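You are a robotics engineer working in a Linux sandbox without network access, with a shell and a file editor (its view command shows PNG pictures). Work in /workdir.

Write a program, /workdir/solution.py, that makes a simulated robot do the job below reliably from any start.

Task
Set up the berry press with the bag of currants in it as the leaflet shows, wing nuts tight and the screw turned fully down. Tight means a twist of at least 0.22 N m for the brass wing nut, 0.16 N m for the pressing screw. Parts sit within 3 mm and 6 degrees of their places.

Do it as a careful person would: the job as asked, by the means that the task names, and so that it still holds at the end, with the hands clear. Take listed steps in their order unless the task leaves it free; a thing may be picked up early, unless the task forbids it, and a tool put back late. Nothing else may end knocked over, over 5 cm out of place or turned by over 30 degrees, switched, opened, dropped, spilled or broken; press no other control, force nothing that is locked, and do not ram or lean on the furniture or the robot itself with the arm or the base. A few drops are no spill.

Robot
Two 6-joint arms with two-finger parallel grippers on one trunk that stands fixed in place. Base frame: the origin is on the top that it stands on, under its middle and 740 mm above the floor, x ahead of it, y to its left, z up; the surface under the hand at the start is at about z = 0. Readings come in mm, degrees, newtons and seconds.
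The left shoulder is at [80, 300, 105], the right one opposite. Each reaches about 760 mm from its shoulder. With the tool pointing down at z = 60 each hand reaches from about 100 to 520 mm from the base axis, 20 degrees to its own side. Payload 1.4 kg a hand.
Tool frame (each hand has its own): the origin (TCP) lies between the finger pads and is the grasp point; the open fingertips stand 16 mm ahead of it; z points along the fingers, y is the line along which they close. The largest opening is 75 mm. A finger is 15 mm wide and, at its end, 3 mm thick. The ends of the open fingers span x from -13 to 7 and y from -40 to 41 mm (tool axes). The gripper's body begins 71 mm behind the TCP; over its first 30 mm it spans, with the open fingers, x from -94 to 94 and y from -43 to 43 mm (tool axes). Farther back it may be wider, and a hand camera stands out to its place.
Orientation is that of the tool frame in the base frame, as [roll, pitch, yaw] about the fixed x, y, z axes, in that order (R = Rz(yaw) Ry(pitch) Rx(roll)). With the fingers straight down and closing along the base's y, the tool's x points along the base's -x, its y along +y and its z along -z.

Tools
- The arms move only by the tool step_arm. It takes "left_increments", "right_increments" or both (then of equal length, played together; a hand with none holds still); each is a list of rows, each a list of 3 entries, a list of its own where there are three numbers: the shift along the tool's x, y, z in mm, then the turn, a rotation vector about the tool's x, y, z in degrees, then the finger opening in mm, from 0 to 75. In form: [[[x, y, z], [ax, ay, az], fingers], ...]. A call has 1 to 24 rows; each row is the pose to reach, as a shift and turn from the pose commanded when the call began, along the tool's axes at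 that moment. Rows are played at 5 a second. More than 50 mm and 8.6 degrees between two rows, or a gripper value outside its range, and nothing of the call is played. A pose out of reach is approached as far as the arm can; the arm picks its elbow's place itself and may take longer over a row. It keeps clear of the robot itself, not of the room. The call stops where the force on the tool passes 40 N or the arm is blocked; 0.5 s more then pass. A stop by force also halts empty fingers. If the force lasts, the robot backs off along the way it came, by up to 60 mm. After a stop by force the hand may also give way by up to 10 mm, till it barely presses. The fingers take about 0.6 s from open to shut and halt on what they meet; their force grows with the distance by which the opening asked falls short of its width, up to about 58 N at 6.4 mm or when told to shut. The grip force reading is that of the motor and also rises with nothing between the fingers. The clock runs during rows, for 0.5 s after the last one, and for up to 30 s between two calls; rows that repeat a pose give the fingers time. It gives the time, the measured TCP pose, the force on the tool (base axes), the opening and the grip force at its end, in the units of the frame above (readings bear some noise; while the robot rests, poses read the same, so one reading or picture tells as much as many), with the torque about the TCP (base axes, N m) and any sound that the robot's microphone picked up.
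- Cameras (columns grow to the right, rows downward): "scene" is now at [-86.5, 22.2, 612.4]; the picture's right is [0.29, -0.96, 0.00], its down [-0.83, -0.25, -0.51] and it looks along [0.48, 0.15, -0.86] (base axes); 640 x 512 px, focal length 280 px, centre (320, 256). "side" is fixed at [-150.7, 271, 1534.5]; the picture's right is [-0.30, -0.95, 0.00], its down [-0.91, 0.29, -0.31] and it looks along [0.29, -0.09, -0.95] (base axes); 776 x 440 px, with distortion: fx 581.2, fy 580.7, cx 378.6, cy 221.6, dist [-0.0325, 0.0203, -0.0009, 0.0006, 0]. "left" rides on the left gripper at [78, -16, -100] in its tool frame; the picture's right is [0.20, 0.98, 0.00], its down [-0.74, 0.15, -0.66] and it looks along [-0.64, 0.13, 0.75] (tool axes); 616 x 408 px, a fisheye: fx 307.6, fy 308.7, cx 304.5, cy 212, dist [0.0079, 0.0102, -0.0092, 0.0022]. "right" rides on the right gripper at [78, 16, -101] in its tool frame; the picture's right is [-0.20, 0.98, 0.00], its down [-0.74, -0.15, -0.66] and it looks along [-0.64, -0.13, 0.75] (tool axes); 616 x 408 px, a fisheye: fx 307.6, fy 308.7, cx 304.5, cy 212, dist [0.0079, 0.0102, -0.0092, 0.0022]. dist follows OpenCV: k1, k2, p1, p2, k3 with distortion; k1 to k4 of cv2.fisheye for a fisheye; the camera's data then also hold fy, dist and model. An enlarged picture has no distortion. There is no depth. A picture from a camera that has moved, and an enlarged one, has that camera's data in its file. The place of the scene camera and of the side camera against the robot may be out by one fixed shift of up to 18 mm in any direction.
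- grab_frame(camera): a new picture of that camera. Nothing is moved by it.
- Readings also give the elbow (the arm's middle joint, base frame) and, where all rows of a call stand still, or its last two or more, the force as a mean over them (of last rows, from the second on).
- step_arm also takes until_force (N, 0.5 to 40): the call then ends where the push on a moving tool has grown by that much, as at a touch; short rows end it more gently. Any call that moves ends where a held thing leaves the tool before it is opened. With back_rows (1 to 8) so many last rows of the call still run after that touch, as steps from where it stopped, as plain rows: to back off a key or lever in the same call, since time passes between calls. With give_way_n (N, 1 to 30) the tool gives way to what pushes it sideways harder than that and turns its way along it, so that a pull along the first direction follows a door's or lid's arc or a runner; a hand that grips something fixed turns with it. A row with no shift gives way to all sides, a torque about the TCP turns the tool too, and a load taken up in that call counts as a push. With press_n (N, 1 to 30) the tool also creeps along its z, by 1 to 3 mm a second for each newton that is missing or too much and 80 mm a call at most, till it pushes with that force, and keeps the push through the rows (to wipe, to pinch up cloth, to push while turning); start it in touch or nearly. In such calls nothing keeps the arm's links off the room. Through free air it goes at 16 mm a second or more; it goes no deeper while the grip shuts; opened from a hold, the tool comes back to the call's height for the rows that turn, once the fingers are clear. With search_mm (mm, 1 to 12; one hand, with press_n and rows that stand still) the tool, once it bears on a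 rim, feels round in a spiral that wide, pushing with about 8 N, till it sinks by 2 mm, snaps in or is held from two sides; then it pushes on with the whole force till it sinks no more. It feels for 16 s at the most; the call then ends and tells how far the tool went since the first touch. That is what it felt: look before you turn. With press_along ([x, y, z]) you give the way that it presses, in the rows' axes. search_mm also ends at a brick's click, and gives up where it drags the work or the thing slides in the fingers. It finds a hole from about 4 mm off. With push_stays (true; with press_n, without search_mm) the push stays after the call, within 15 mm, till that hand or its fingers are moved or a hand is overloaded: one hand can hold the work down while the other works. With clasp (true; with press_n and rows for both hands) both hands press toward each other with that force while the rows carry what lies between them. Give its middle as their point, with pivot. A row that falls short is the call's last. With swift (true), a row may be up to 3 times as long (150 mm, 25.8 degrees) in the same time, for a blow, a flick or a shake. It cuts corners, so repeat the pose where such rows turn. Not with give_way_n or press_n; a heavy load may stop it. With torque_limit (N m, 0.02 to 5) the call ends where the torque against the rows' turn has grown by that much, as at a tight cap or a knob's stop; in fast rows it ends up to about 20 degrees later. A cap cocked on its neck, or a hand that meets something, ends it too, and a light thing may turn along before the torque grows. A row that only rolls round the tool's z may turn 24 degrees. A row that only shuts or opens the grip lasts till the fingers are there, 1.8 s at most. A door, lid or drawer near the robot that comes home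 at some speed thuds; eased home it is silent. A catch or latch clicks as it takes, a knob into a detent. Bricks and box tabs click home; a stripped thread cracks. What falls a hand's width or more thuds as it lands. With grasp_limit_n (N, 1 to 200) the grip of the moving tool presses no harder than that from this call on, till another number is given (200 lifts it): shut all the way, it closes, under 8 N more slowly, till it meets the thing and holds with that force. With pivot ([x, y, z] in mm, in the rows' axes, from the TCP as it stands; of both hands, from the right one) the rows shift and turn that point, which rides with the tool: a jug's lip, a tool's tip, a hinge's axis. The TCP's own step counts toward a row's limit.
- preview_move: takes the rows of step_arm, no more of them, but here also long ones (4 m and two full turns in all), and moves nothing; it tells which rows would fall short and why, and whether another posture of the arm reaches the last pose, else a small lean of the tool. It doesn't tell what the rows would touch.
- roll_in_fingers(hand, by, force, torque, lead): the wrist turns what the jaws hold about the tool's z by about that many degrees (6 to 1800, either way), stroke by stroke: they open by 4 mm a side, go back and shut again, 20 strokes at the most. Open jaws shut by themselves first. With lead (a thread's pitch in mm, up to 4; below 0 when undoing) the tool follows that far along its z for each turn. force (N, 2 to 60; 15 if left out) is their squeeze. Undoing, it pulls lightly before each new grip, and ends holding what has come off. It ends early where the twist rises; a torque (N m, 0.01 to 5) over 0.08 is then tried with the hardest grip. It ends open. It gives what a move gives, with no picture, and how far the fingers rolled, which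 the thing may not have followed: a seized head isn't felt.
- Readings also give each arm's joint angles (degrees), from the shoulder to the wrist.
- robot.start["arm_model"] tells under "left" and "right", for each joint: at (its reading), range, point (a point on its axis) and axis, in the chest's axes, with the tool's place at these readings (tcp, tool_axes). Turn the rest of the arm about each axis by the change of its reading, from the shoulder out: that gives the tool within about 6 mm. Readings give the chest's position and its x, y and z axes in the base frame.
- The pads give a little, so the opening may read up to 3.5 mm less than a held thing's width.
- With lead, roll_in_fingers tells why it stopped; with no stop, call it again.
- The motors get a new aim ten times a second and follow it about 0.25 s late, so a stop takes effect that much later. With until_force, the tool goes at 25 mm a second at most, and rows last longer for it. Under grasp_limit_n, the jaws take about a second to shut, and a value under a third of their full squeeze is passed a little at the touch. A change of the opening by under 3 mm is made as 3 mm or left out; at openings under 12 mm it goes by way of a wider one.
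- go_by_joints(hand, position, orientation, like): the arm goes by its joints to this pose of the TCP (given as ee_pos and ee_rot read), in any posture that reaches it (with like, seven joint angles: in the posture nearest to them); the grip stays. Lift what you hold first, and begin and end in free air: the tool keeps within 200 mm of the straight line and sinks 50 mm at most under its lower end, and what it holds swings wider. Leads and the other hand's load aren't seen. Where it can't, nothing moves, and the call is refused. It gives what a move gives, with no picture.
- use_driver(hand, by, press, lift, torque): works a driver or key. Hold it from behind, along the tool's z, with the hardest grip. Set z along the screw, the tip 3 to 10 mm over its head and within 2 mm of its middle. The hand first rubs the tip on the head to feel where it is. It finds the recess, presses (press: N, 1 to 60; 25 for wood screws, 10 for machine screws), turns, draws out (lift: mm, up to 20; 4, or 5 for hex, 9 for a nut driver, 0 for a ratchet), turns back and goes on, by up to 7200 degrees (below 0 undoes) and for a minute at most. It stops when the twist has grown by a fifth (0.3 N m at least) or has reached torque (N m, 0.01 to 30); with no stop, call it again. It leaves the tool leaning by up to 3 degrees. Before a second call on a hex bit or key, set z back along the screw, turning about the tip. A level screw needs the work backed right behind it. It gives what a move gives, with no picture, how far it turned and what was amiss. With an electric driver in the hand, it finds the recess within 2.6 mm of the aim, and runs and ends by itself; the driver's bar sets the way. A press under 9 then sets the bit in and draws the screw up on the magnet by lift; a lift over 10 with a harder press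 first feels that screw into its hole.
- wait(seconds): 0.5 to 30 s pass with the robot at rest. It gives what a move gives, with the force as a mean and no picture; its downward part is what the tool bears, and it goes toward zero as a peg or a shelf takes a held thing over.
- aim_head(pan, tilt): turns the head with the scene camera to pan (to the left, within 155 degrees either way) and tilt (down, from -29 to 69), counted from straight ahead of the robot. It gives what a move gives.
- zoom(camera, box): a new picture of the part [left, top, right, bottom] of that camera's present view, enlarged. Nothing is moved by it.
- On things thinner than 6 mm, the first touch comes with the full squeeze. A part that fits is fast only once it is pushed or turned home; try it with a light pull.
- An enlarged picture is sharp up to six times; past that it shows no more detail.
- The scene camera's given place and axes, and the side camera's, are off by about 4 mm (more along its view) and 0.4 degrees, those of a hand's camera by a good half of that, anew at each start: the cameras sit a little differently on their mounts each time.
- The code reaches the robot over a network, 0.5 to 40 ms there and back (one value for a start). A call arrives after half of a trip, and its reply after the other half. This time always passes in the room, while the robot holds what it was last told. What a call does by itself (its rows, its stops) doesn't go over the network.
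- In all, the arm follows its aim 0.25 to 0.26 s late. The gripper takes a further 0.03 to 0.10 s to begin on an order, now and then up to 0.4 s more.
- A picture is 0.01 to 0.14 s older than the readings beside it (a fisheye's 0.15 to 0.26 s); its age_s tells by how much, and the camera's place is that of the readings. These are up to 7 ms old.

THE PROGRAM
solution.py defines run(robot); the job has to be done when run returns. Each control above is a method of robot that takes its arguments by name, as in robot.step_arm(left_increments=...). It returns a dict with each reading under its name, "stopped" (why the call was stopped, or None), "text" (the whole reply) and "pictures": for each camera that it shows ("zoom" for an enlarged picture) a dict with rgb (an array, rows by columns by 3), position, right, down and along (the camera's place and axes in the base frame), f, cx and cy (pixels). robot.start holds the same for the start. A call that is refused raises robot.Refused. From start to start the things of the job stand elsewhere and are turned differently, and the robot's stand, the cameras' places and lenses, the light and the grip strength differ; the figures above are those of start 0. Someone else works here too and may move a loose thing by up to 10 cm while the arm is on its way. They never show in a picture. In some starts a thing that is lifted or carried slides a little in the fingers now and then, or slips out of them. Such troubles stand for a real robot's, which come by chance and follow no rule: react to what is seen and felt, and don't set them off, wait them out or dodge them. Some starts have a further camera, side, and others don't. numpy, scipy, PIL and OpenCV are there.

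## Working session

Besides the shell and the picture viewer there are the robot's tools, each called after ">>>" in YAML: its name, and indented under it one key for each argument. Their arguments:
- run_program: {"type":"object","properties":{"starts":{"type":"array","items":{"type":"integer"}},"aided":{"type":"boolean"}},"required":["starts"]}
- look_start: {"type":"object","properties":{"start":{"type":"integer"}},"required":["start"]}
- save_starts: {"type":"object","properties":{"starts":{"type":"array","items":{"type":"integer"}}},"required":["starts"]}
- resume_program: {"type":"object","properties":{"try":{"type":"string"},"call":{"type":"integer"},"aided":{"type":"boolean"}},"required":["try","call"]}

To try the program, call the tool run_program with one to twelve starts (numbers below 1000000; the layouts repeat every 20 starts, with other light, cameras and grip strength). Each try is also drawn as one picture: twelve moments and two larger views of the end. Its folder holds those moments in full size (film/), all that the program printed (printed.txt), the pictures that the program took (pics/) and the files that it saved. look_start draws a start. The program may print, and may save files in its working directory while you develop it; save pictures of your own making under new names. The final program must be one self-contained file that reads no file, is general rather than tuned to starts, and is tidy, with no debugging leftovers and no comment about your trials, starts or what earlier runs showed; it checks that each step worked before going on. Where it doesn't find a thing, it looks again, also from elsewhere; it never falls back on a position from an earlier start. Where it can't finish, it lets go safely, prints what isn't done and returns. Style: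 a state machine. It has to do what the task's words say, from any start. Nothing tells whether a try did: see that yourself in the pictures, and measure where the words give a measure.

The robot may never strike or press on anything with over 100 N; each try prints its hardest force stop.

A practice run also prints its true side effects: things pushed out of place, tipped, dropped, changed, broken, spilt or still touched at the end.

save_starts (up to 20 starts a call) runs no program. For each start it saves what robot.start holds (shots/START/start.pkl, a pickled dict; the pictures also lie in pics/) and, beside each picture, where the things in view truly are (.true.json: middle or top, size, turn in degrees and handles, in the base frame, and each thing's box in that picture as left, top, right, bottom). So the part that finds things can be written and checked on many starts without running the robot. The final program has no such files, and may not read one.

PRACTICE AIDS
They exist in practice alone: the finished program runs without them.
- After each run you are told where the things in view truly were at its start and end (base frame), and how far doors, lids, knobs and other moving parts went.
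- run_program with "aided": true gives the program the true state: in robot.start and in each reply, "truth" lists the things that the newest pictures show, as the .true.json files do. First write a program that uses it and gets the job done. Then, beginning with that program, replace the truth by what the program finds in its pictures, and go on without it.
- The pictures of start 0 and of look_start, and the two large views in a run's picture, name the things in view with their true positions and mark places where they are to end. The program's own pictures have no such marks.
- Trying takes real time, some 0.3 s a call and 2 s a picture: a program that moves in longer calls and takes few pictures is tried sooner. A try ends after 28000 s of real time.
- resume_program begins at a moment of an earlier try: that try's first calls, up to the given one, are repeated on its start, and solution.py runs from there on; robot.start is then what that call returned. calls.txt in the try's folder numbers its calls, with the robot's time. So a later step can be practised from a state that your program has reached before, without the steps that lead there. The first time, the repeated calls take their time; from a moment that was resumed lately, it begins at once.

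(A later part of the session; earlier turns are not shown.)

```bash
cd /workdir/dev; cat src/a_geometry.py src/b_shapes.py
```

```text
"""Set up the berry press with its bag of currants, in the order of the leaflet.

The things are found by matching models of their edges to the cameras' pictures. One Kalman
filter holds their places together with the errors of both arms and of the cameras. A planner
picks the hand, the grasp and the way, and a state machine works through the leaflet and checks
each step before it goes on. Lengths are in mm and angles in degrees.
"""
import itertools
from collections import Counter
from dataclasses import dataclass, field, replace
from functools import cache, cached_property

import cv2
import numpy as np
from scipy.linalg import block_diag
from scipy.spatial import ConvexHull, cKDTree
from scipy.spatial.transform import Rotation

# ---------------------------------------------------------------------------------- poses

X, Y, Z = range(3)
HERE = np.eye(4)


def shift(x=0.0, y=0.0, z=0.0):
    x, y, z = np.broadcast_arrays(x, y, z)
    pose = np.zeros(x.shape + (4, 4)) + HERE
    pose[..., :3, 3] = np.stack([x, y, z], -1)
    return pose


def turn(axis, degrees):
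    angle = np.radians(degrees)
    pose = np.zeros(np.shape(angle) + (4, 4)) + HERE
    i, j = (axis + 1) % 3, (axis + 2) % 3
    pose[..., i, i] = pose[..., j, j] = np.cos(angle)
    pose[..., j, i] = np.sin(angle)
    pose[..., i, j] = -pose[..., j, i]
    return pose


def twist(vector):
    """The pose of six numbers: a shift and a rotation vector."""
    vector = np.asarray(vector, float)
    pose = shift(vector[..., 0], vector[..., 1], vector[..., 2])
    rotation = Rotation.from_rotvec(np.radians(vector[..., 3:]).reshape(-1, 3))
    pose[..., :3, :3] = rotation.as_matrix().reshape(vector.shape[:-1] + (3, 3))
    return pose


def untwist(pose):
    rotation = Rotation.from_matrix(pose[..., :3, :3].reshape(-1, 3, 3)).as_rotvec()
    return np.concatenate([pose[..., :3, 3], np.degrees(rotation).reshape(pose.shape[:-2] + (3,))], -1)


def inv(pose):
    result = np.zeros(pose.shape) + HERE
    result[..., :3, :3] = pose[..., :3, :3].swapaxes(-1, -2)
    result[..., :3, 3:] = -result[..., :3, :3] @ pose[..., :3, 3:]
    return result


def apply(pose, points):
    return np.asarray(points, float) @ pose[..., :3, :3].swapaxes(-1, -2) + pose[..., None, :3, 3]


def norm(vectors):
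    return np.linalg.norm(vectors, axis=-1)


def wrap(angle, period=360):
    return (angle + period / 2) % period - period / 2


def yaw_of(pose):
    return np.degrees(np.arctan2(pose[..., 1, 0], pose[..., 0, 0]))


def tilt_of(pose):
    return np.degrees(np.arccos(np.clip(pose[..., 2, 2], -1, 1)))


# ---------------------------------------------------------------------------------- the arms

SIDE = {"left": 1, "right": -1}
LOWEST = np.array([-148, -88, 2, -88, -86, -118.0])
HIGHEST = np.array([148, 118, 175, 85, 86, 118.0])
UPPER_ARM, FOREARM, FOREARM_RISE, WRIST = 264, 245, 60, 74
DOWN = turn(Y, 180)
FLANGE_TO_TOOL = shift(-44, 0, -166.3) @ DOWN
FINGERTIP = 15.5
JOINT_AXES = (Z, Y, Y, Y, X, Z)
LINK_WEIGHTS = ((1, 12.8, (0, 0, 132)), (2, 9.8, (122, 0, 55)), (3, 4.5, (20, 0, -60)),
                (4, 3.4, (0, 0, -10)), (5, 6.9, (0, 0, -70)))


def shoulder(hand):
    return shift(60, 300 * SIDE[hand], 105)


def other_hand(hand):
    return "right" if hand == "left" else "left"


def hands_near(point):
    return ("left", "right") if point[1] > 0 else ("right", "left")


def links(base, joints):
    """The frames of the six links and of the tool."""
    offsets = (HERE, shift(20), shift(z=UPPER_ARM), shift(FOREARM, 0, FOREARM_RISE), shift(z=-WRIST), HERE)
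    frames, frame = [], base
    for i, zero in enumerate((0, 0, 90, 90, 0, 0)):
        frame = frame @ offsets[i] @ turn(JOINT_AXES[i], joints[..., i] - zero)
        frames.append(frame)
    return frames + [frame @ FLANGE_TO_TOOL]


def solve(base, tool):
    """The joint angles that put the tool at a pose; NaN where it is too far."""
    flange = inv(base) @ tool @ inv(FLANGE_TO_TOOL)
    wrist = flange[..., :3, 3]
    swing = np.degrees(np.arctan2(wrist[..., 1], wrist[..., 0]))
    rest = turn(Z, -swing) @ flange
    pitch = np.arctan2(rest[..., 0, 2], rest[..., 2, 2])
    out = norm(wrist[..., :2]) - 20 + WRIST * np.sin(pitch)
    up = wrist[..., 2] + WRIST * np.cos(pitch)
    forearm = np.hypot(FOREARM, FOREARM_RISE)
    cosine = (out ** 2 + up ** 2 - UPPER_ARM ** 2 - forearm ** 2) / (2 * UPPER_ARM * forearm)
    bend = np.arccos(np.where(abs(cosine) < 1, cosine, np.nan))
    lift = np.degrees(np.arctan2(out, up) - np.arctan2(forearm * np.sin(bend), UPPER_ARM + forearm * np.cos(bend)))
    elbow = np.degrees(bend + np.arctan2(FOREARM_RISE, FOREARM))
    return np.stack([swing, lift, elbow, np.degrees(pitch) + 180 - lift - elbow,
                     -np.degrees(np.arcsin(np.clip(rest[..., 1, 2], -1, 1))),
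                     np.degrees(np.arctan2(rest[..., 1, 0], rest[..., 1, 1]))], -1)


def joint_room(joints):
    """Degrees left to the nearest joint limit, an all but straight elbow counting as one."""
    room = np.minimum((np.minimum(joints - LOWEST, HIGHEST - joints)).min(-1), joints[..., 2] - 30)
    return np.nan_to_num(room, nan=-90)


def gravity_torques(joints):
    frames = links(HERE, joints)
    torques = np.zeros(joints.shape)
    for link, weight, centre in LINK_WEIGHTS:
        point = apply(frames[link], [centre])[..., 0, :]
        for j in range(1, min(link, 4) + 1):
            lever, axis = point - frames[j][..., :3, 3], frames[j][..., :3, JOINT_AXES[j]]
            torques[..., j] += weight / 1000 * (axis[..., 1] * lever[..., 0] - axis[..., 0] * lever[..., 1])
    return torques


def camera_mount(hand):
    return np.array([78.0, -16 * SIDE[hand], -100])


@cache
def arm_balls(hand, gap):
    """Balls that cover an arm: for each link, rows of x, y, z and radius."""
    def chain(start, end, count):
        return np.linspace(start, end, count)

    tool = [chain((-44, 0, -166, 34), (-44, 0, -100, 34), 4), chain((-30, 0, -125, 10), (*camera_mount(hand), 10), 8),
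            [(*camera_mount(hand), 19)]]
    tool += [chain((x, -36, -80, 15), (x, 36, -80, 15), 5) for x in (-80, -56, -32, -8)]
    for side in (1, -1):
        for z, back, radius, count in ((13.5, -5, 2, 4), (8, -9, 2.5, 4), (1, -14, 3.5, 4), (-8, -20, 5, 4),
                                       (-20, -30, 7, 4), (-35, -42, 9.5, 4), (-52, -52, 12, 4), (-68, -62, 14, 4)):
            y = side * (gap / 2 + radius)
            tool.append(chain((10 - radius, y, z, radius), (back, y, z, radius), count))
    return {0: chain((0, 0, -70, 48), (10, 0, 0, 52), 3), 1: chain((0, 0, 40, 44), (0, 0, UPPER_ARM, 48), 7),
            2: chain((20, 0, 50, 44), (FOREARM, 0, FOREARM_RISE, 42), 7),
            3: np.array([(0, 0, -40, 42), (55, 0, -70, 38), (55, 0, -35, 38)]), 6: np.vstack(tool)}


def balls_at(hand, gap, frames, first_link=0):
    """The centres and radii of an arm's balls, the tool's coming last."""
    balls = {link: rows for link, rows in arm_balls(hand, round(gap)).items() if link >= first_link}
    centres = np.concatenate([apply(frames[link], rows[:, :3]) for link, rows in balls.items()], -2)
    return centres, np.concatenate([rows[:, 3] for rows in balls.values()])


# ---------------------------------------------------------------------------------- shapes


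def lathe(profile, pose=HERE, sides=24, arc=None):
    """A solid turned about z from a profile of (radius, z) corners, listed anticlockwise."""
    profile = np.array(profile, float)
    count = len(profile)
    angles = np.radians(np.linspace(*arc, sides + 1) if arc else np.arange(sides) * 360 / sides)
    radii = np.maximum(profile[:, 0] * 2 / (1 + np.cos((angles[1] - angles[0]) / 2)), 1e-4)
    corners = np.stack([np.outer(np.cos(angles), radii), np.outer(np.sin(angles), radii),
                        np.tile(profile[:, 1], (len(angles), 1))], -1).reshape(-1, 3)
    faces = []
    for i, j in itertools.product(range(sides), range(count)):
        a, b, k = i * count, (i + 1) % len(angles) * count, (j + 1) % count
        faces += [(a + j, b + j, b + k), (a + j, b + k, a + k)]
    if arc:
        last = sides * count
        for j in range(1, count - 1):
            faces += [(0, j, j + 1), (last, last + j + 1, last + j)]
    return apply(pose, corners), np.array(faces)


def tube(inner, outer, bottom, top, pose=HERE, sides=24, arc=None):
    return lathe([(inner, bottom), (outer, bottom), (outer, top), (inner, top)], pose, sides, arc)


def hull(corners, pose=HERE):
    corners = np.array(corners, float)
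    shell = ConvexHull(corners)
    faces = shell.simplices.copy()
    a, b, c = corners[faces].swapaxes(0, 1)
    inward = (np.cross(b - a, c - a) * shell.equations[:, :3]).sum(1) < 0
    faces[inward] = faces[inward, ::-1]
    return apply(pose, corners), faces


def box(xs, ys, zs, pose=HERE):
    return hull(list(itertools.product(xs, ys, zs)), pose)


def ball(radius, pose):
    return lathe([(radius * np.sin(a), -radius * np.cos(a)) for a in np.linspace(0, np.pi, 10)], pose, 18)


class Shape:
    """A triangle mesh of solids, with the edges that can show in a picture."""

    def __init__(self, solids):
        starts = np.cumsum([0] + [len(corners) for corners, _ in solids])
        self.corners = np.vstack([corners for corners, _ in solids])
        faces = np.vstack([faces + start for (_, faces), start in zip(solids, starts)])
        a, b, c = self.corners[faces].swapaxes(0, 1)
        normals = np.cross(b - a, c - a)
        real = norm(normals) > 5e-3
        self.faces, self.areas = faces[real], norm(normals[real]) / 2
        self.normals = normals[real] / (2 * self.areas[:, None])
        self.centre = (self.corners.min(0) + self.corners.max(0)) / 2
        self.radius = norm(self.corners - self.centre).max()

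    @cached_property
    def edges(self):
        """Rows of two corners, the two faces that meet there, and whether they meet sharply."""
        meeting = {}
        for index, face in enumerate(self.faces.tolist()):
            for pair in itertools.combinations(sorted(face), 2):
                meeting.setdefault(pair, []).append(index)
        edges = np.array([(*pair, *faces) for pair, faces in meeting.items() if len(faces) == 2])
        cosine = (self.normals[edges[:, 2]] * self.normals[edges[:, 3]]).sum(1)
        return np.c_[edges, cosine < 0.85][cosine < 0.9995]

    @cache
    def cloud(self, spacing):
        """Points spread over the surface."""
        random = np.random.default_rng(0)
        count = int(6 * self.areas.sum() / spacing ** 2) + 50
        faces = self.faces[random.choice(len(self.faces), count, p=self.areas / self.areas.sum())]
        points = (self.corners[faces] * random.dirichlet((1, 1, 1), count)[..., None]).sum(1)
        return points[np.unique(np.round(points / spacing), axis=0, return_index=True)[1]]


POST_SPACING, POST_TOP, POST_SHOULDER = 100, 176.2, 143.9
TRAY_FLOOR, RECESS_FLOOR = 35.2, 29.6
LUG_SPACING, TOP_LUG, STAVE = 71.7, 79.2, 22.26
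GRID_HEIGHT, HALF_HEIGHT, PIN_SHAFT, YOKE_EYE, YOKE_HUB = 16, 90, 62.6, 14, 18
HOLDER_TOP, HOLDER_FLOOR = 40, 6
PIN_HOLES, SCREW_HOLE = shift([28, -28], -38, HOLDER_FLOOR), shift(0, 29, HOLDER_FLOOR)
BAR_HEIGHT = 77.1


def press_solids():
    solids = [box((-58.5, 58.5), (-121.2, 121.2), (1, 9.7)),
              lathe([(0, 27.6), (55, 27.6), (55, 32.5), (84.9, 32.5), (84.9, TRAY_FLOOR), (52.8, TRAY_FLOOR),
                     (52.8, RECESS_FLOOR), (0, RECESS_FLOOR)], sides=56),
              tube(82.9, 86.8, 32.3, 50.4, sides=52, arc=(-170.1, 170.1)),
              box((-115, -80), (-16.6, 16.6), (32.6, 35.1))]
    for side in (1, -1):
        solids += [box((-115, -82.9), (14.2 * side, 16.6 * side), (35.1, 47.3)),
                   lathe([(0, 9.7), (12.8, 9.7), (12.8, 41.3), (8.8, 41.3), (8.8, POST_SHOULDER), (5.8, POST_SHOULDER),
                          (5.8, POST_TOP), (0, POST_TOP)], shift(0, side * POST_SPACING))]
        solids += [tube(0, 3.3, 9.6, 10.6, shift(x, side * 108), 12) for x in (46, -46)]
    return solids


def grid_solids():
    slats = [box((x - 5.3, x + 5.3), (-length, length), (0.2, GRID_HEIGHT - 0.2))
             for x, length in ((0, 45), (29, 33.4), (-29, 33.4))]
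    return [tube(42.7, 51.4, 0, GRID_HEIGHT, sides=48)] + slats


def half_solids():
    solids = [box((53, 59.4), (-9.6, 9.6), (0, HALF_HEIGHT), turn(Z, STAVE * (k - 3.5))) for k in range(8)]
    for band in (24, 60.1):
        solids.append(tube(60, 61.7, band, band + 19.1, sides=24, arc=(-88.8, 88.8)))
        for side, lug in ((-1, band - 0.2), (1, band + 10)):
            solids += [tube(5.2, 7.9, lug, lug + 9.1, shift(0, side * LUG_SPACING), 16),
                       box((5.9, 8.8), (side * 60, side * 69.7), (lug + 0.1, lug + 9))]
    return solids


def yoke_solids():
    solids = [tube(8.5, 16.9, 0, YOKE_HUB, sides=32)]
    for end in turn(Z, [0, 180]):
        solids += [tube(6.4, 13.9, 0, YOKE_EYE, end @ shift(0, POST_SPACING), 32),
                   box((-8.4, 8.4), (12.9, 90), (0.1, 13.5), end)]
    return solids


def nut_solids():
    wing = [(x, y, z) for x, z in ((9, 0.5), (20.9, 11.9), (20.5, 19.5), (15.3, 22), (9, 11.5)) for y in (-2.2, 2.2)]
    return [tube(6.1, 10.5, 0, 12)] + [hull(wing, end) for end in turn(Z, [0, 180])]


def screw_solids():
    return [lathe([(0, 0), (5.3, 0), (6.7, 1.4), (6.7, 68.1), (11.9, 68.1), (11.9, 86), (0, 86)]),
            tube(0, 5.9, -52.4, 52.4, shift(z=BAR_HEIGHT) @ turn(Y, 90)),
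            ball(8.2, shift(52.4, 0, BAR_HEIGHT)), ball(8.2, shift(-52.4, 0, BAR_HEIGHT))]


def holder_solids():
    holes = [tube(0, radius, -0.2, 0.1, shift(*hole[:2, 3], HOLDER_TOP))
             for radius, hole in ((8.5, SCREW_HOLE), (4.35, PIN_HOLES[0]), (4.35, PIN_HOLES[1]))]
    return [box((-41.7, 41.7), (-54.7, 54.7), (0, HOLDER_TOP))] + holes


def foot_solids():
    outline = [(sx * x, sy * y, z) for x, y in ((35.2, 93.5), (29, 99.7))
               for sx in (1, -1) for sy in (1, -1) for z in (-0.1, 0)]
    return [hull(outline)] + [tube(0, 2.8, -0.05, 0.05, shift(x, y), 12) for x in (20, -20) for y in (50, 90, -50, -90)]


@cache
def gripper_shape(gap):
    """The fingers and the gripper's body, a little larger than they are."""
    finger = [(12, -1, 18), (-9, -1, 18), (11, 5, 18), (-9, 5, 18), (11, 22, -42), (-55, 24, -42), (-64, -1, -45),
              (11, -1, -68), (11, 31, -68), (-70, 31, -68), (-70, -1, -68)]
    return Shape([hull((np.array(finger) + (0, gap / 2, 0)) * (1, side, 1)) for side in (1, -1)]
                 + [box((-90, 16), (-65, 65), (-100, -64))])


COLOURS = ("green", "purple", "brass", "dark", "steel", "pale")


@dataclass(frozen=True, eq=False)
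class Kind:
    """A sort of thing: its shape, its colour and the turn that leaves it the same (0: any).

    Its rests are the turns in which it can lie on the table, from the usual one to the most upset.
    Its likenesses are the turns about its axis in which it can be mistaken for itself.
    Above the height of its head it is of brass. Tilted by more than the most tilt, it is the same as tilted less.
    """
    shape: Shape
    colour: str
    period: int
    rests: tuple = (HERE,)
    squeeze: float = 60
    clarity: float = 1
    likenesses: tuple = ()
    head: float = np.inf
    most_tilt: float = 180

    def colours(self, points):
        return np.where(points[..., 2] > self.head, COLOURS.index("brass"), COLOURS.index(self.colour or "dark"))

    def looks_like(self, other):
        return np.isin(self.colours(self.shape.corners), other.colours(other.shape.corners)).any()

    def lying(self, rotation, level=0):
        """The pose in which it lies on a level, turned so, with its middle over the origin."""
        x, y, _ = apply(rotation, [self.shape.centre])[0]
        return shift(-x, -y, level + self.shape.corners[:, 2].min() - apply(rotation, self.shape.corners)[:, 2].min()) @ rotation

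    @cached_property
    def attitudes(self):
        """Turns that bring each side of it up, for when it leans on something."""
        step = np.clip(1100 / self.shape.radius, 12, 22)
        return [turn(X, tilt) @ turn(Z, spin) for tilt in np.linspace(0, self.most_tilt, int(self.most_tilt / step) + 1) for spin in
                np.linspace(0, self.period, int(self.period * np.sin(np.radians(tilt)) / step) + 1, endpoint=False)]


NUT_ROLLS = (0, -20, 20)
KINDS = {
    "press": Kind(Shape(press_solids()), "green", 360, likenesses=(180,)),
    "grid": Kind(Shape(grid_solids()), None, 180, likenesses=(30, 60, 90, 120, 150), most_tilt=90),
    "half": Kind(Shape(half_solids()), "dark", 360, (HERE, turn(Y, 90), turn(Y, -90), turn(X, 180)),
                 likenesses=tuple(STAVE * k for k in (-3, -2, -1, 1, 2, 3))),
    "pin": Kind(Shape([lathe([(0, 0), (3.5, 0), (3.5, PIN_SHAFT), (7.4, PIN_SHAFT), (7.4, 80.5), (6, 82), (0, 82)])]),
                "steel", 0, (turn(X, 86.4),), head=PIN_SHAFT),
    "bag": Kind(Shape([lathe([(0, 0), (44.9, 0), (46, 10), (46, 47.8), (7.2, 55.8), (9.2, 73), (0, 73)], sides=48)]),
                "purple", 0, (HERE, turn(X, 90)), squeeze=20, clarity=0.8),
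    "disc": Kind(Shape([lathe([(0, 0), (51.4, 0), (51.4, 6.1), (18.1, 6.1), (18.1, 28), (0, 28)], sides=48)]),
                 "green", 0),
    "yoke": Kind(Shape(yoke_solids()), "green", 180),
    "nut": Kind(Shape(nut_solids()), "brass", 180, (HERE, *turn(X, 90) @ turn(Z, NUT_ROLLS), turn(X, 130), turn(X, 180))),
    "screw": Kind(Shape(screw_solids()), "steel", 180, (turn(X, 85.6),), clarity=0.85),
    "holder": Kind(Shape(holder_solids()), None, 360, likenesses=(180,)),
    "foot": Kind(Shape(foot_solids()), "steel", 180),
    "leaflet": Kind(Shape([hull([(x, y, z) for x, z in ((0, 0), (3, 0), (140, 265), (143, 264)) for y in (-210, 210)])]),
                    "pale", 360),
    "basin": Kind(Shape([lathe([(0, 0), (58, 0), (80, 20), (95, 50), (105, 86), (0, 86)], sides=40)]), "pale", 0),
}
MAST = Shape([tube(0, 50, 0, 15), hull([(x - z * 0.29, y, z) for x in (-28, 28) for y in (-28, 28) for z in (0, 480)])])
TRUNK = Shape([tube(0, 45, 60, 350)])
THINGS = ("press", "holder", "half 1", "half 2", "bag", "disc", "yoke", "grid", "screw", "nut 1", "nut 2", "pin 1", "pin 2")


def kind_of(name):
    """Things are named by their kind, and with a number where there are two."""
    return KINDS[name.split()[0]]
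```

```bash
cd /workdir/dev; cat src/e_planner.py
```

```text
# ---------------------------------------------------------------------------------- planning

WIDE_OPEN = 75
TRAVEL_CLEARANCE = 12
TALLEST_PART = 92
LEANS = (-24, -12, 0, 8, 16, 24, 32, 40, 48, 56)
STEEP_LEANS = (-56, -44, -32, -16, 0, 16, 32, 44, 56)


class Trouble(Exception):
    """Something did not go as it should."""


def park_joints(hand):
    return np.array([125 * SIDE[hand], 20, 75, 45, 0, 0.0])


@dataclass(frozen=True, eq=False)
class Grasp:
    """A way to hold a thing. The frame lies in the thing where the pads meet it, with y the closing line."""
    frame: np.ndarray
    lean: float
    width: float
    opening: float
    cost: float = 0
    round: bool = False
    rise: float = 1

    @cached_property
    def tool(self):
        """The tool's pose in the thing's axes. However it leans, the fingertips end in the frame's xy plane."""
        angle = np.radians(self.lean)
        lowest = 2.5 * np.cos(angle) + (10 * np.sin(angle) if angle > 0 else -7 * np.sin(angle))
        return self.frame @ shift(z=lowest) @ turn(Y, -self.lean) @ DOWN @ shift(1, 0, 2.5 - FINGERTIP)


@cache
def grasps_of(kind):
    """The grasps of a kind of thing in which the open fingers are clear of it, but for those that its symmetry adds."""
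    surface = cKDTree(KINDS[kind].shape.cloud(2))

    def clear(grasp):
        balls = arm_balls("left", round(grasp.opening))[6]
        return (surface.query(apply(grasp.tool, balls[:, :3]))[0] > balls[:, 3] + 1).all()

    return list(filter(clear, possible_grasps(kind)))


def possible_grasps(kind):
    def family(frame, width, spare, cost=0, leans=LEANS, **more):
        return [Grasp(frame, lean, width, min(width + 2 * spare, WIDE_OPEN), cost + (lean / 32) ** 2, **more)
                for lean in leans]

    across, both_ways = turn(Z, 90), turn(Z, [90, -90])
    beside = across @ turn(Y, -90) @ shift(z=-4)
    if kind == "grid":
        grasps = family(shift(z=4) @ across, 10.6, 7)
        for way in both_ways:
            grasps += family(shift(23, 0, 7) @ way, 56.7, 7, 0.6) + family(shift(37.5, 0, 7) @ way, 27.7, 7, 0.8)
        return grasps
    if kind == "half":
        grasps = []
        for stave, way in itertools.product(np.arange(-3.5, 4), both_ways):
            wall, last = turn(Z, STAVE * stave) @ shift(56.2), abs(stave) > 3
            top, cost = shift(z=81 if last else 79.5) @ wall @ way, 0.15 * stave ** 2 + 2 * last
            grasps += family(top, 6.4, 8, cost) + family(top, 6.4, 8, cost + 3, (-56, -44, 66) if abs(stave) > 2 else ())
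            if abs(stave) > 2:
                grasps += family(shift(z=10.5) @ turn(X, 180) @ wall @ way, 6.4, 8, 1, (*STEEP_LEANS, 66))
            if last:
                below_lugs = shift(z=16 + 5 * np.sign(stave)) @ wall @ turn(X, -90 * np.sign(stave))
                grasps += family(below_lugs @ way, 6.4, 8, 2, (0, -16), rise=0)
        for (side, height), way, angle in itertools.product(((-1, 28.4), (-1, 64.4), (1, 38.6)), turn(X, [90, -90]), range(0, 360, 24)):
            lug = shift(0, side * LUG_SPACING, height) @ way @ turn(Y, angle)
            grasps += family(lug @ shift(z=-5), 9.1, 7, 4, (0,), rise=0)
        return grasps
    if kind == "pin":
        grasps = family(shift(z=70), 14.8, 7, round=True)
        for way, (height, width, cost) in itertools.product(turn(Z, [0, 180]), ((74, 14.8, 1), (35, 7, 3))):
            grasps += family(shift(z=height) @ beside @ way, width, 7, cost, STEEP_LEANS, round=True, rise=0)
        return grasps
    if kind == "bag":
        return (family(shift(z=58), 17, 10, round=True)
                + family(shift(z=66) @ beside, 17, 10, 3, (0, -16, -32), round=True, rise=0))
    if kind == "disc":
        return family(shift(z=11), 37, 8, round=True)
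    if kind == "yoke":
        return [grasp for skew in (-28, -14, 0, 14, 28) for grasp in
                family(shift(z=3) @ turn(Z, 90 + skew), 33.8, 9, (skew / 28) ** 2, round=True)]
    if kind == "nut":
        grasps = [grasp for skew in (-24, 0, 24) for grasp in
                  family(shift(z=2) @ turn(Z, skew), 21, 9, (skew / 24) ** 2, round=True)]
        for roll, way in itertools.product(NUT_ROLLS, both_ways):
            on_side = shift(z=11.5) @ turn(Z, -roll) @ turn(X, -90) @ shift(z=-9.5) @ way
            grasps += family(on_side, 42 * np.cos(np.radians(roll)), 7, 2, STEEP_LEANS, round=True, rise=0)
        return grasps + family(shift(z=6) @ across, 43, 7, 1.5)
    grasps = (family(shift(z=71), 23.8, 8, round=True)
              + family(shift(z=43) @ beside @ turn(Z, 180), 13.4, 8, 0.5, (40, 32, 24, 16, 0, -12), round=True, rise=0))
    for along, way in itertools.product((28, -28), turn(Z, [0, 180])):
        grasps += family(shift(along, -5, BAR_HEIGHT) @ turn(X, -90) @ way, 11.8, 8, 2, (0, 16, 32), round=True)
    return grasps


def symmetries(kind):
    return turn(Z, np.arange(0, 360, kind.period or 15))


class Room:
    """What one arm has to keep clear of: the things, the mast, the table, itself and the other arm, parked."""
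    FAR = 25

    def __init__(self, belief, hand, without=(), above_all=False):
        self.belief, self.hand = belief, hand
        self.floor = TALLEST_PART if belief.missing and above_all else -2
        clouds = [MAST.cloud(8), TRUNK.cloud(8)]
        for name in belief.places:
            if name not in without and belief.places[name].parent not in SIDE:
                shape = kind_of(name).shape
                clouds.append(apply(belief.pose(name), shape.cloud(3 if shape.radius < 170 else 8)))
        other = other_hand(hand)
        centres, radii = balls_at(other, WIDE_OPEN, belief.frames(other, park_joints(other)))
        around = ball(1, HERE)[0][::4]
        clouds.append((centres[:, None] + radii[:, None, None] * around)[radii > 9].reshape(-1, 3))
        self.tree = cKDTree(np.vstack(clouds), balanced_tree=False, compact_nodes=False)

    def clearance(self, joints, gap, load=None):
        """The room that is left at each row of joints, beyond a margin that grows from fingertip to elbow."""
        frames = self.belief.frames(self.hand, joints)
        centres, radii = balls_at(self.hand, gap, frames)
        radii = radii + np.minimum(0.25 * radii, 6)
        if load is not None:
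            centres = np.concatenate([centres, apply(frames[-1], load)], 1)
            radii = np.r_[radii, np.full(len(load), 3)]
        room = centres[..., 2] - radii - self.floor
        room[:, :10] = self.FAR
        for group in (radii < 8, (radii >= 8) & (radii < 30), radii >= 30):
            distance = self.tree.query(centres[:, group], distance_upper_bound=radii[group].max() + self.FAR)[0]
            room[:, group] = np.minimum(room[:, group], distance - radii[group])
        column, wrist = slice(0, 8), slice(17, None, 2)
        own = norm(centres[:, column, None] - centres[:, None, wrist]) - radii[column, None] - radii[wrist]
        return np.minimum(np.minimum(room[:, 3:].min(1), own.min((1, 2))), self.FAR)

    def along(self, paths, counts, gap, load):
        """The least clearance on each path, tested so many times on each of its legs."""
        joints = np.concatenate([np.linspace(paths[:, k], paths[:, k + 1], count + 1, axis=1)[:, 1:]
                                 for k, count in enumerate(counts)], 1)
        return self.clearance(joints.reshape(-1, 6), gap, load).reshape(len(paths), -1).min(1)

    def escape(self, joints, gap, load):
        """Waypoints that lead up out of a tight place, and the clearance at the last."""
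        random = np.random.default_rng(0)
        path, room = [joints], self.clearance(joints[None], gap, load)[0]
        while room < 1.5 * TRAVEL_CLEARANCE and len(path) < 9:
            tool = self.belief.frames(self.hand, path[-1])[-1]
            middle = shift(*(tool[:3, 3] if load is None else apply(tool, load).mean(0)))
            steps = random.normal(size=(90, 6)) * (8, 8, 5, 5, 5, 5) * random.uniform(0, 1, (90, 1)) + (0, 0, 22, 0, 0, 0)
            ends = self.belief.joints_for(self.hand, middle @ twist(steps) @ inv(middle) @ tool)
            ends = ends[joint_room(ends) > min(joint_room(path[-1]), 4)]
            if not len(ends):
                break
            rooms = self.clearance(ends, gap, load)
            best = np.argsort(-rooms - 0.4 * np.minimum(joint_room(ends), 20) + 0.15 * norm(ends - path[-1]))[:20]
            legs = np.stack([np.tile(path[-1], (len(best), 1)), ends[best]], 1)
            best = best[self.along(legs, [6], gap, load) > min(room - 0.7, 5)]
            if not len(best):
                break
            path.append(ends[best[0]])
            room = rooms[best[0]]
        return path, room

    def route(self, goal, gap, load=None):
        """A way from where the arm is to the goal, as waypoints that lead out, across and in. Else None."""
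        out, first = self.escape(self.belief.joints[self.hand], gap, load)
        back, last = self.escape(goal, gap, load)
        start, end, needed = out[-1], back[-1], min(first - 1, last - 1, TRAVEL_CLEARANCE)
        random = np.random.default_rng(0)
        count = 900
        shares = np.stack([random.uniform(-0.3, 0.4, count), random.uniform(0.6, 1.3, count)], 1).clip(0, 1)
        size = random.uniform(0, 1, (count, 1, 1))
        detours = random.normal((0, -18, 0, -8, 0, 0), (9, 12, 16, 18, 6, 6), (count, 2, 6)) * size * 1.6
        detours[0] = 0
        vias = np.clip(start + shares[..., None] * (end - start) + detours, LOWEST + (8, 50, 35, 4, 8, 3), HIGHEST - 3)
        paths = np.concatenate([np.tile(start, (count, 1, 1)), vias, np.tile(end, (count, 1, 1))], 1)
        tips = links(HERE, np.linspace(paths[:, :-1], paths[:, 1:], 3))[-1][..., :3, 3]
        lengths = (norm(np.diff(paths, axis=1)) + 0.15 * norm(tips[-1] - tips[0])).sum(1)
        paths = paths[np.argsort(lengths + 0.5 * (load is not None) * tips[..., 2].max((0, 2)))]
        for batch in np.split(paths, np.r_[1, 20:count:40]):
            for path in batch[self.along(batch, (3, 5, 3), gap, load) >= needed]:
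                if self.along(path[None], (norm(np.diff(path, axis=0)) / 1.2).astype(int) + 1, gap, load)[0] >= needed:
                    return out[1:], list(path[1:]), back[-2::-1]
        return None


def joint_cost(joints):
    """How awkward a run of postures is; infinite where one is out of reach."""
    room = joint_room(joints).min(-1)
    strain = np.nan_to_num((joints[..., 4] / 70) ** 2 + (joints[..., 5] / 140) ** 2).mean(-1)
    return np.where(room > 1, strain + np.maximum(1 - room / 13, 0) ** 2 * 3.5, np.inf)


def back_off(tool, distance, rise=1):
    """The tool drawn back along its fingers, and as much upward as the rise says."""
    way = np.multiply.outer(rise, (0, 0, 1)) - tool[..., :3, 2]
    return shift(*np.moveaxis(way / norm(way)[..., None] * distance, -1, 0)) @ tool


HOVER, REGRASP = 40, 2.5


def stances(belief, hand, tracks, grasps, room=None, slack=0):
    """The cost of holding a thing along each track, a run of its poses ending at rest, with each grasp."""
    costs = np.full((len(tracks), len(grasps)), np.inf)
    for column, grasp in enumerate(grasps):
        rests, balls = tracks[:, -1] @ grasp.tool, arm_balls(hand, round(grasp.opening))[6]
        rows = np.flatnonzero(rests[:, 2, 2] < -0.15)
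        rows = rows[(rests[rows, 2, :3] @ balls[:, :3].T - balls[:, 3]).min(1) + rests[rows, 2, 3] > -2]
        if not len(rows):
            continue
        hovers = [back_off(rests[rows, None], distance, grasp.rise) for distance in (HOVER / 2, HOVER)]
        joints = belief.joints_for(hand, np.concatenate([tracks[rows] @ grasp.tool, *hovers], 1))
        strain = joint_cost(joints)
        best = np.argsort(strain)[:min(np.isfinite(strain).sum(), 10)]
        if room is None:
            costs[rows, column] = strain
        elif len(best):
            clearance = np.minimum(*(room.clearance(part.reshape(-1, 6), gap).reshape(len(best), -1).min(1) for part, gap
                                     in ((joints[best, :-3], grasp.width), (joints[best, -3:], grasp.opening))))
            crowding = np.where(clearance > 0, 3 / (1 + abs(clearance)), 3 - clearance)
            costs[rows[best], column] = np.where(clearance > -slack, strain[best] + crowding, np.inf)
    return costs


@dataclass
class Move:
    """One carrying of a thing: the turn that names its pose for the grasp, and the pose in which it ends."""
    hand: str
    grasp: Grasp
    symmetry: np.ndarray
    seat: np.ndarray
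    lift: float
    cost: float
    final: bool = True


def raised(poses, heights):
    """Tracks that come straight down on to each of the poses."""
    return shift(z=heights) @ poses[:, None]


def plan_move(belief, name, tracks, in_place, banned, slack):
    """The best next move of a thing toward one of the tracks: straight there, or to a place to regrasp it.

    With slack, the hand may come so much nearer to other things in picking it up.
    """
    kind, grasps = kind_of(name), grasps_of(name.split()[0])
    lift = 0 if in_place else 45 if belief.places[name].parent == "holder" else 25
    own = np.array([grasp.cost for grasp in grasps])
    turns = symmetries(kind)
    rooms = {hand: Room(belief, hand, [name]) for hand in SIDE}
    if in_place:
        turns = inv(belief.pose(name)) @ shift(*belief.pose(name)[:3, 3] - tracks[0, -1, :3, 3]) @ tracks[:, -1]
        turns = symmetries(kind)[[abs(wrap(yaw_of(symmetries(kind)) - yaw)).argmin() for yaw in yaw_of(turns)]]
    starts = raised(belief.pose(name) @ turns, [lift, 0])
    picks = {hand: stances(belief, hand, starts, grasps, rooms[hand], slack) + own for hand in SIDE}
    for hand, grasp in banned:
        picks[hand][:, [other is grasp for other in grasps]] += 1.5

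    def best(hand, tracks, places):
        totals = picks[hand].min(0) + places.min(0)
        column = totals.argmin()
        row = picks[hand][:, column].argmin()
        return Move(hand, grasps[column], turns[row], tracks[row if in_place else places[:, column].argmin(), -1],
                    lift, totals[column])

    blind = np.array([3 * (name == "bag" and grasp.lean > 32) for grasp in grasps])
    places = {hand: stances(belief, hand, tracks, grasps, rooms[hand]) + blind for hand in SIDE}
    choice = min((best(hand, tracks, places[hand]) for hand in SIDE), key=lambda move: move.cost)
    goals = {hand: places[hand].min(0) for hand in SIDE}
    for rest in () if in_place else kind.rests:
        if choice.cost < (5.5 if rest is kind.rests[0] else np.inf):
            break
        stops = np.array([raised(spot @ turns, [25, 0]) for spot in free_spots(belief, name, rest)]).reshape(-1, len(turns), 2, 4, 4)
        rough = {hand: stances(belief, hand, stops.reshape(-1, 2, 4, 4), grasps).reshape(-1, len(turns), len(grasps)).min(1)
                 for hand in SIDE}
        first = np.min([rough[hand] + picks[hand].min(0) for hand in SIDE], (0, 2))
        second = np.min([rough[hand] + own + goals[hand] for hand in SIDE], (0, 2))
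        for stop in stops[np.argsort(first + second)[:min(np.isfinite(first + second).sum(), 8)]]:
            there = {hand: stances(belief, hand, stop, grasps, rooms[hand]) for hand in SIDE}
            move = min((best(hand, stop, there[hand]) for hand in SIDE), key=lambda move: move.cost)
            onward = min((there[hand].min(0) + own + goals[hand]).min() for hand in SIDE)
            move.cost, move.final = REGRASP + 0.5 * move.cost + onward, False
            choice = min(choice, move, key=lambda move: move.cost)
        goals = {hand: np.minimum(goals[hand], (rough[hand] + second[:, None]).min(0, initial=np.inf) + REGRASP) for hand in SIDE}
    return choice if np.isfinite(choice.cost) else None


def plan_rest(belief, name, hand, grasp):
    """A move that sets the held thing down on the table, or None."""
    for rest in kind_of(name).rests:
        spots = (free_spots(belief, name, rest)[:, None] @ symmetries(kind_of(name))).reshape(-1, 4, 4)
        costs = stances(belief, hand, raised(spots, [25, 0]), [grasp], Room(belief, hand))[:, 0]
        if np.isfinite(costs).any():
            return Move(hand, grasp, HERE, spots[costs.argmin()], 25, costs.min(), False)
    return None


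def free_spots(belief, name, rest):
    """Poses in which a thing could be set down, turned so, on a clear part of the table."""
    kind, press = kind_of(name), belief.pose("press")
    others = [apply(belief.pose(other), kind_of(other).shape.cloud(8))[:, :2] for other in belief.places if other != name]
    spots = np.array(list(itertools.product(range(120, 500, 50), range(-550, 551, 50))))
    spots = spots[abs(spots[:, 1] - press[1, 3]) < 500]
    clear = cKDTree(np.vstack(others + [MAST.cloud(8)[:, :2]])).query(spots)[0] > kind.shape.radius + 22
    spots = spots[clear][np.argsort(norm(spots[clear] - (250, 0)))[:24]]
    yaws = turn(Z, np.arange(0, 360 if tilt_of(rest) else kind.period or 1, 30))
    return (shift(*spots.T)[:, None] @ yaws @ kind.lying(rest)).reshape(-1, 4, 4)


def viewpoint(belief, hand, point, distance, wrist):
    """Joints, near to these two wrist angles, from which a hand's camera looks down at a point. Else None."""
    bearing, lean, roll, far = np.array(list(itertools.product(
        range(0, 360, 15), range(0, 71, 10), range(-120, 121, 20), (distance, 1.25 * distance)))).T
    aims = camera_mount(hand) + np.outer(far, (-0.41, 0, 0.91))
    tools = shift(*point) @ turn(Z, bearing) @ turn(Y, -lean) @ DOWN @ turn(Z, roll) @ shift(*-aims.T)
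    slant = np.degrees(np.arccos((apply(tools, [camera_mount(hand)])[:, 0, 2] - point[2]) / far))
    joints = belief.joints_for(hand, tools)
    costs = norm(joints[:, 4:] - wrist) + 0.2 * norm(joints - belief.joints[hand]) + slant + far / 2
    fit = (joint_room(joints) > 6) & (slant < 45)
    joints = joints[fit][np.argsort(costs[fit])[:400]]
    if not len(joints):
        return None
    return next(iter(joints[Room(belief, hand, above_all=True).clearance(joints, WIDE_OPEN) >= Room.FAR]), None)


NUT_OPENING, ENTRY_HEIGHT = 54, 32
STIR_RADIUS, BAR_LEAD = 40, 20
MOST_STROKES, MOST_STIRS = 45, 70


@dataclass
class Turning:
    """How a hand goes round a thread: its tool's pose at bearing zero, and the torques met while it ran freely.

    With a radius the tool keeps its orientation and circles; without, it swings from the first bearing to the last.
    It comes and goes best near the bearing of entry.
    """
    hand: str
    tool: np.ndarray
    radius: float = 0
    first: float = 0
    last: float = 0
    entry: float = 0
    drags: list = field(default_factory=list)

    @property
    def drag(self):
        return np.clip(np.median(self.drags or [0.1]), 0.03, 0.2)

    def tools(self, centre, bearings):
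        if self.radius:
            return centre @ turn(Z, bearings) @ shift(self.radius) @ turn(Z, -bearings) @ self.tool
        return centre @ turn(Z, bearings) @ self.tool

    def bearing(self, part, tool):
        frame = tool @ inv(self.tool)
        if self.radius:
            return np.degrees(np.arctan2(*(frame[:2, 3] - part[:2, 3])[::-1]))
        return self.last + wrap(yaw_of(frame) - self.last)


def heading(hand, pose):
    return np.degrees(np.arctan2(*(pose[:2, 3] - shoulder(hand)[:2, 3])[::-1]))


def plan_strokes(belief, name, travel):
    """The hand and lean that swing farthest round a nut, all the way down."""
    centres = shift(*belief.pose(name)[:3, 3]) @ shift(z=[0, -travel])[:, None]
    options = []
    for hand in SIDE:
        room = Room(belief, hand, [name])
        bearings = heading(hand, centres[0, 0]) + np.arange(80, -81, -4)
        for lean in (24, 32, 40):
            turning = Turning(hand, Grasp(shift(z=4.5), lean, 0, 0).tool)
            joints = belief.joints_for(hand, turning.tools(centres, bearings))
            free = (joint_room(joints) > 2.5).all(0)
            if free.any():
                free[free] = (room.clearance(joints[:, free].reshape(-1, 6), NUT_OPENING).reshape(2, -1) > 0).all(0)
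            for start, end in np.flatnonzero(np.diff(np.r_[0, free, 0])).reshape(-1, 2):
                options.append((min(4 * (end - start), 124) - lean / 2, start, end, bearings, turning))
    score, start, end, bearings, turning = max(options, key=lambda option: option[0], default=[0] * 5)
    if score < 60:
        raise Trouble("no hand can swing round the nut")
    turning.first, turning.last = bearings[start], bearings[end - 1]
    above = belief.joints_for(turning.hand, turning.tools(centres[0] @ shift(z=ENTRY_HEIGHT), bearings[start:end]))
    turning.entry = bearings[start + joint_room(above).argmax()]
    return turning


def plan_stirring(belief, name, travel):
    """The hand and orientation with which the fingertips best go round with the screw's bar, all the way down."""
    centres = shift(*belief.pose(name)[:3, 3]) @ shift(z=[ENTRY_HEIGHT, -travel])[:, None]
    options = []
    for hand in SIDE:
        room = Room(belief, hand, [name])
        for aside, lean in itertools.product((0, -25, 25), (32, 40, 48)):
            forward = heading(hand, centres[0, 0]) + aside
            tool = turn(Z, forward) @ shift(5, 0, BAR_HEIGHT - 14) @ Grasp(HERE, lean, 0, 0).tool
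            turning = Turning(hand, tool, STIR_RADIUS, entry=forward + 90)
            joints = belief.joints_for(hand, turning.tools(centres, np.arange(0, 360, 30))).reshape(-1, 6)
            cost = joint_cost(joints) + (lean / 40) ** 2 + norm(centres[0, 0, :2, 3] - shoulder(hand)[:2, 3]) / 300
            if np.isfinite(cost) and room.clearance(joints, 0).min() > 3:
                options.append((cost, turning))
    if not options:
        raise Trouble("no hand can go round with the screw")
    return min(options, key=lambda option: option[0])[1]
```

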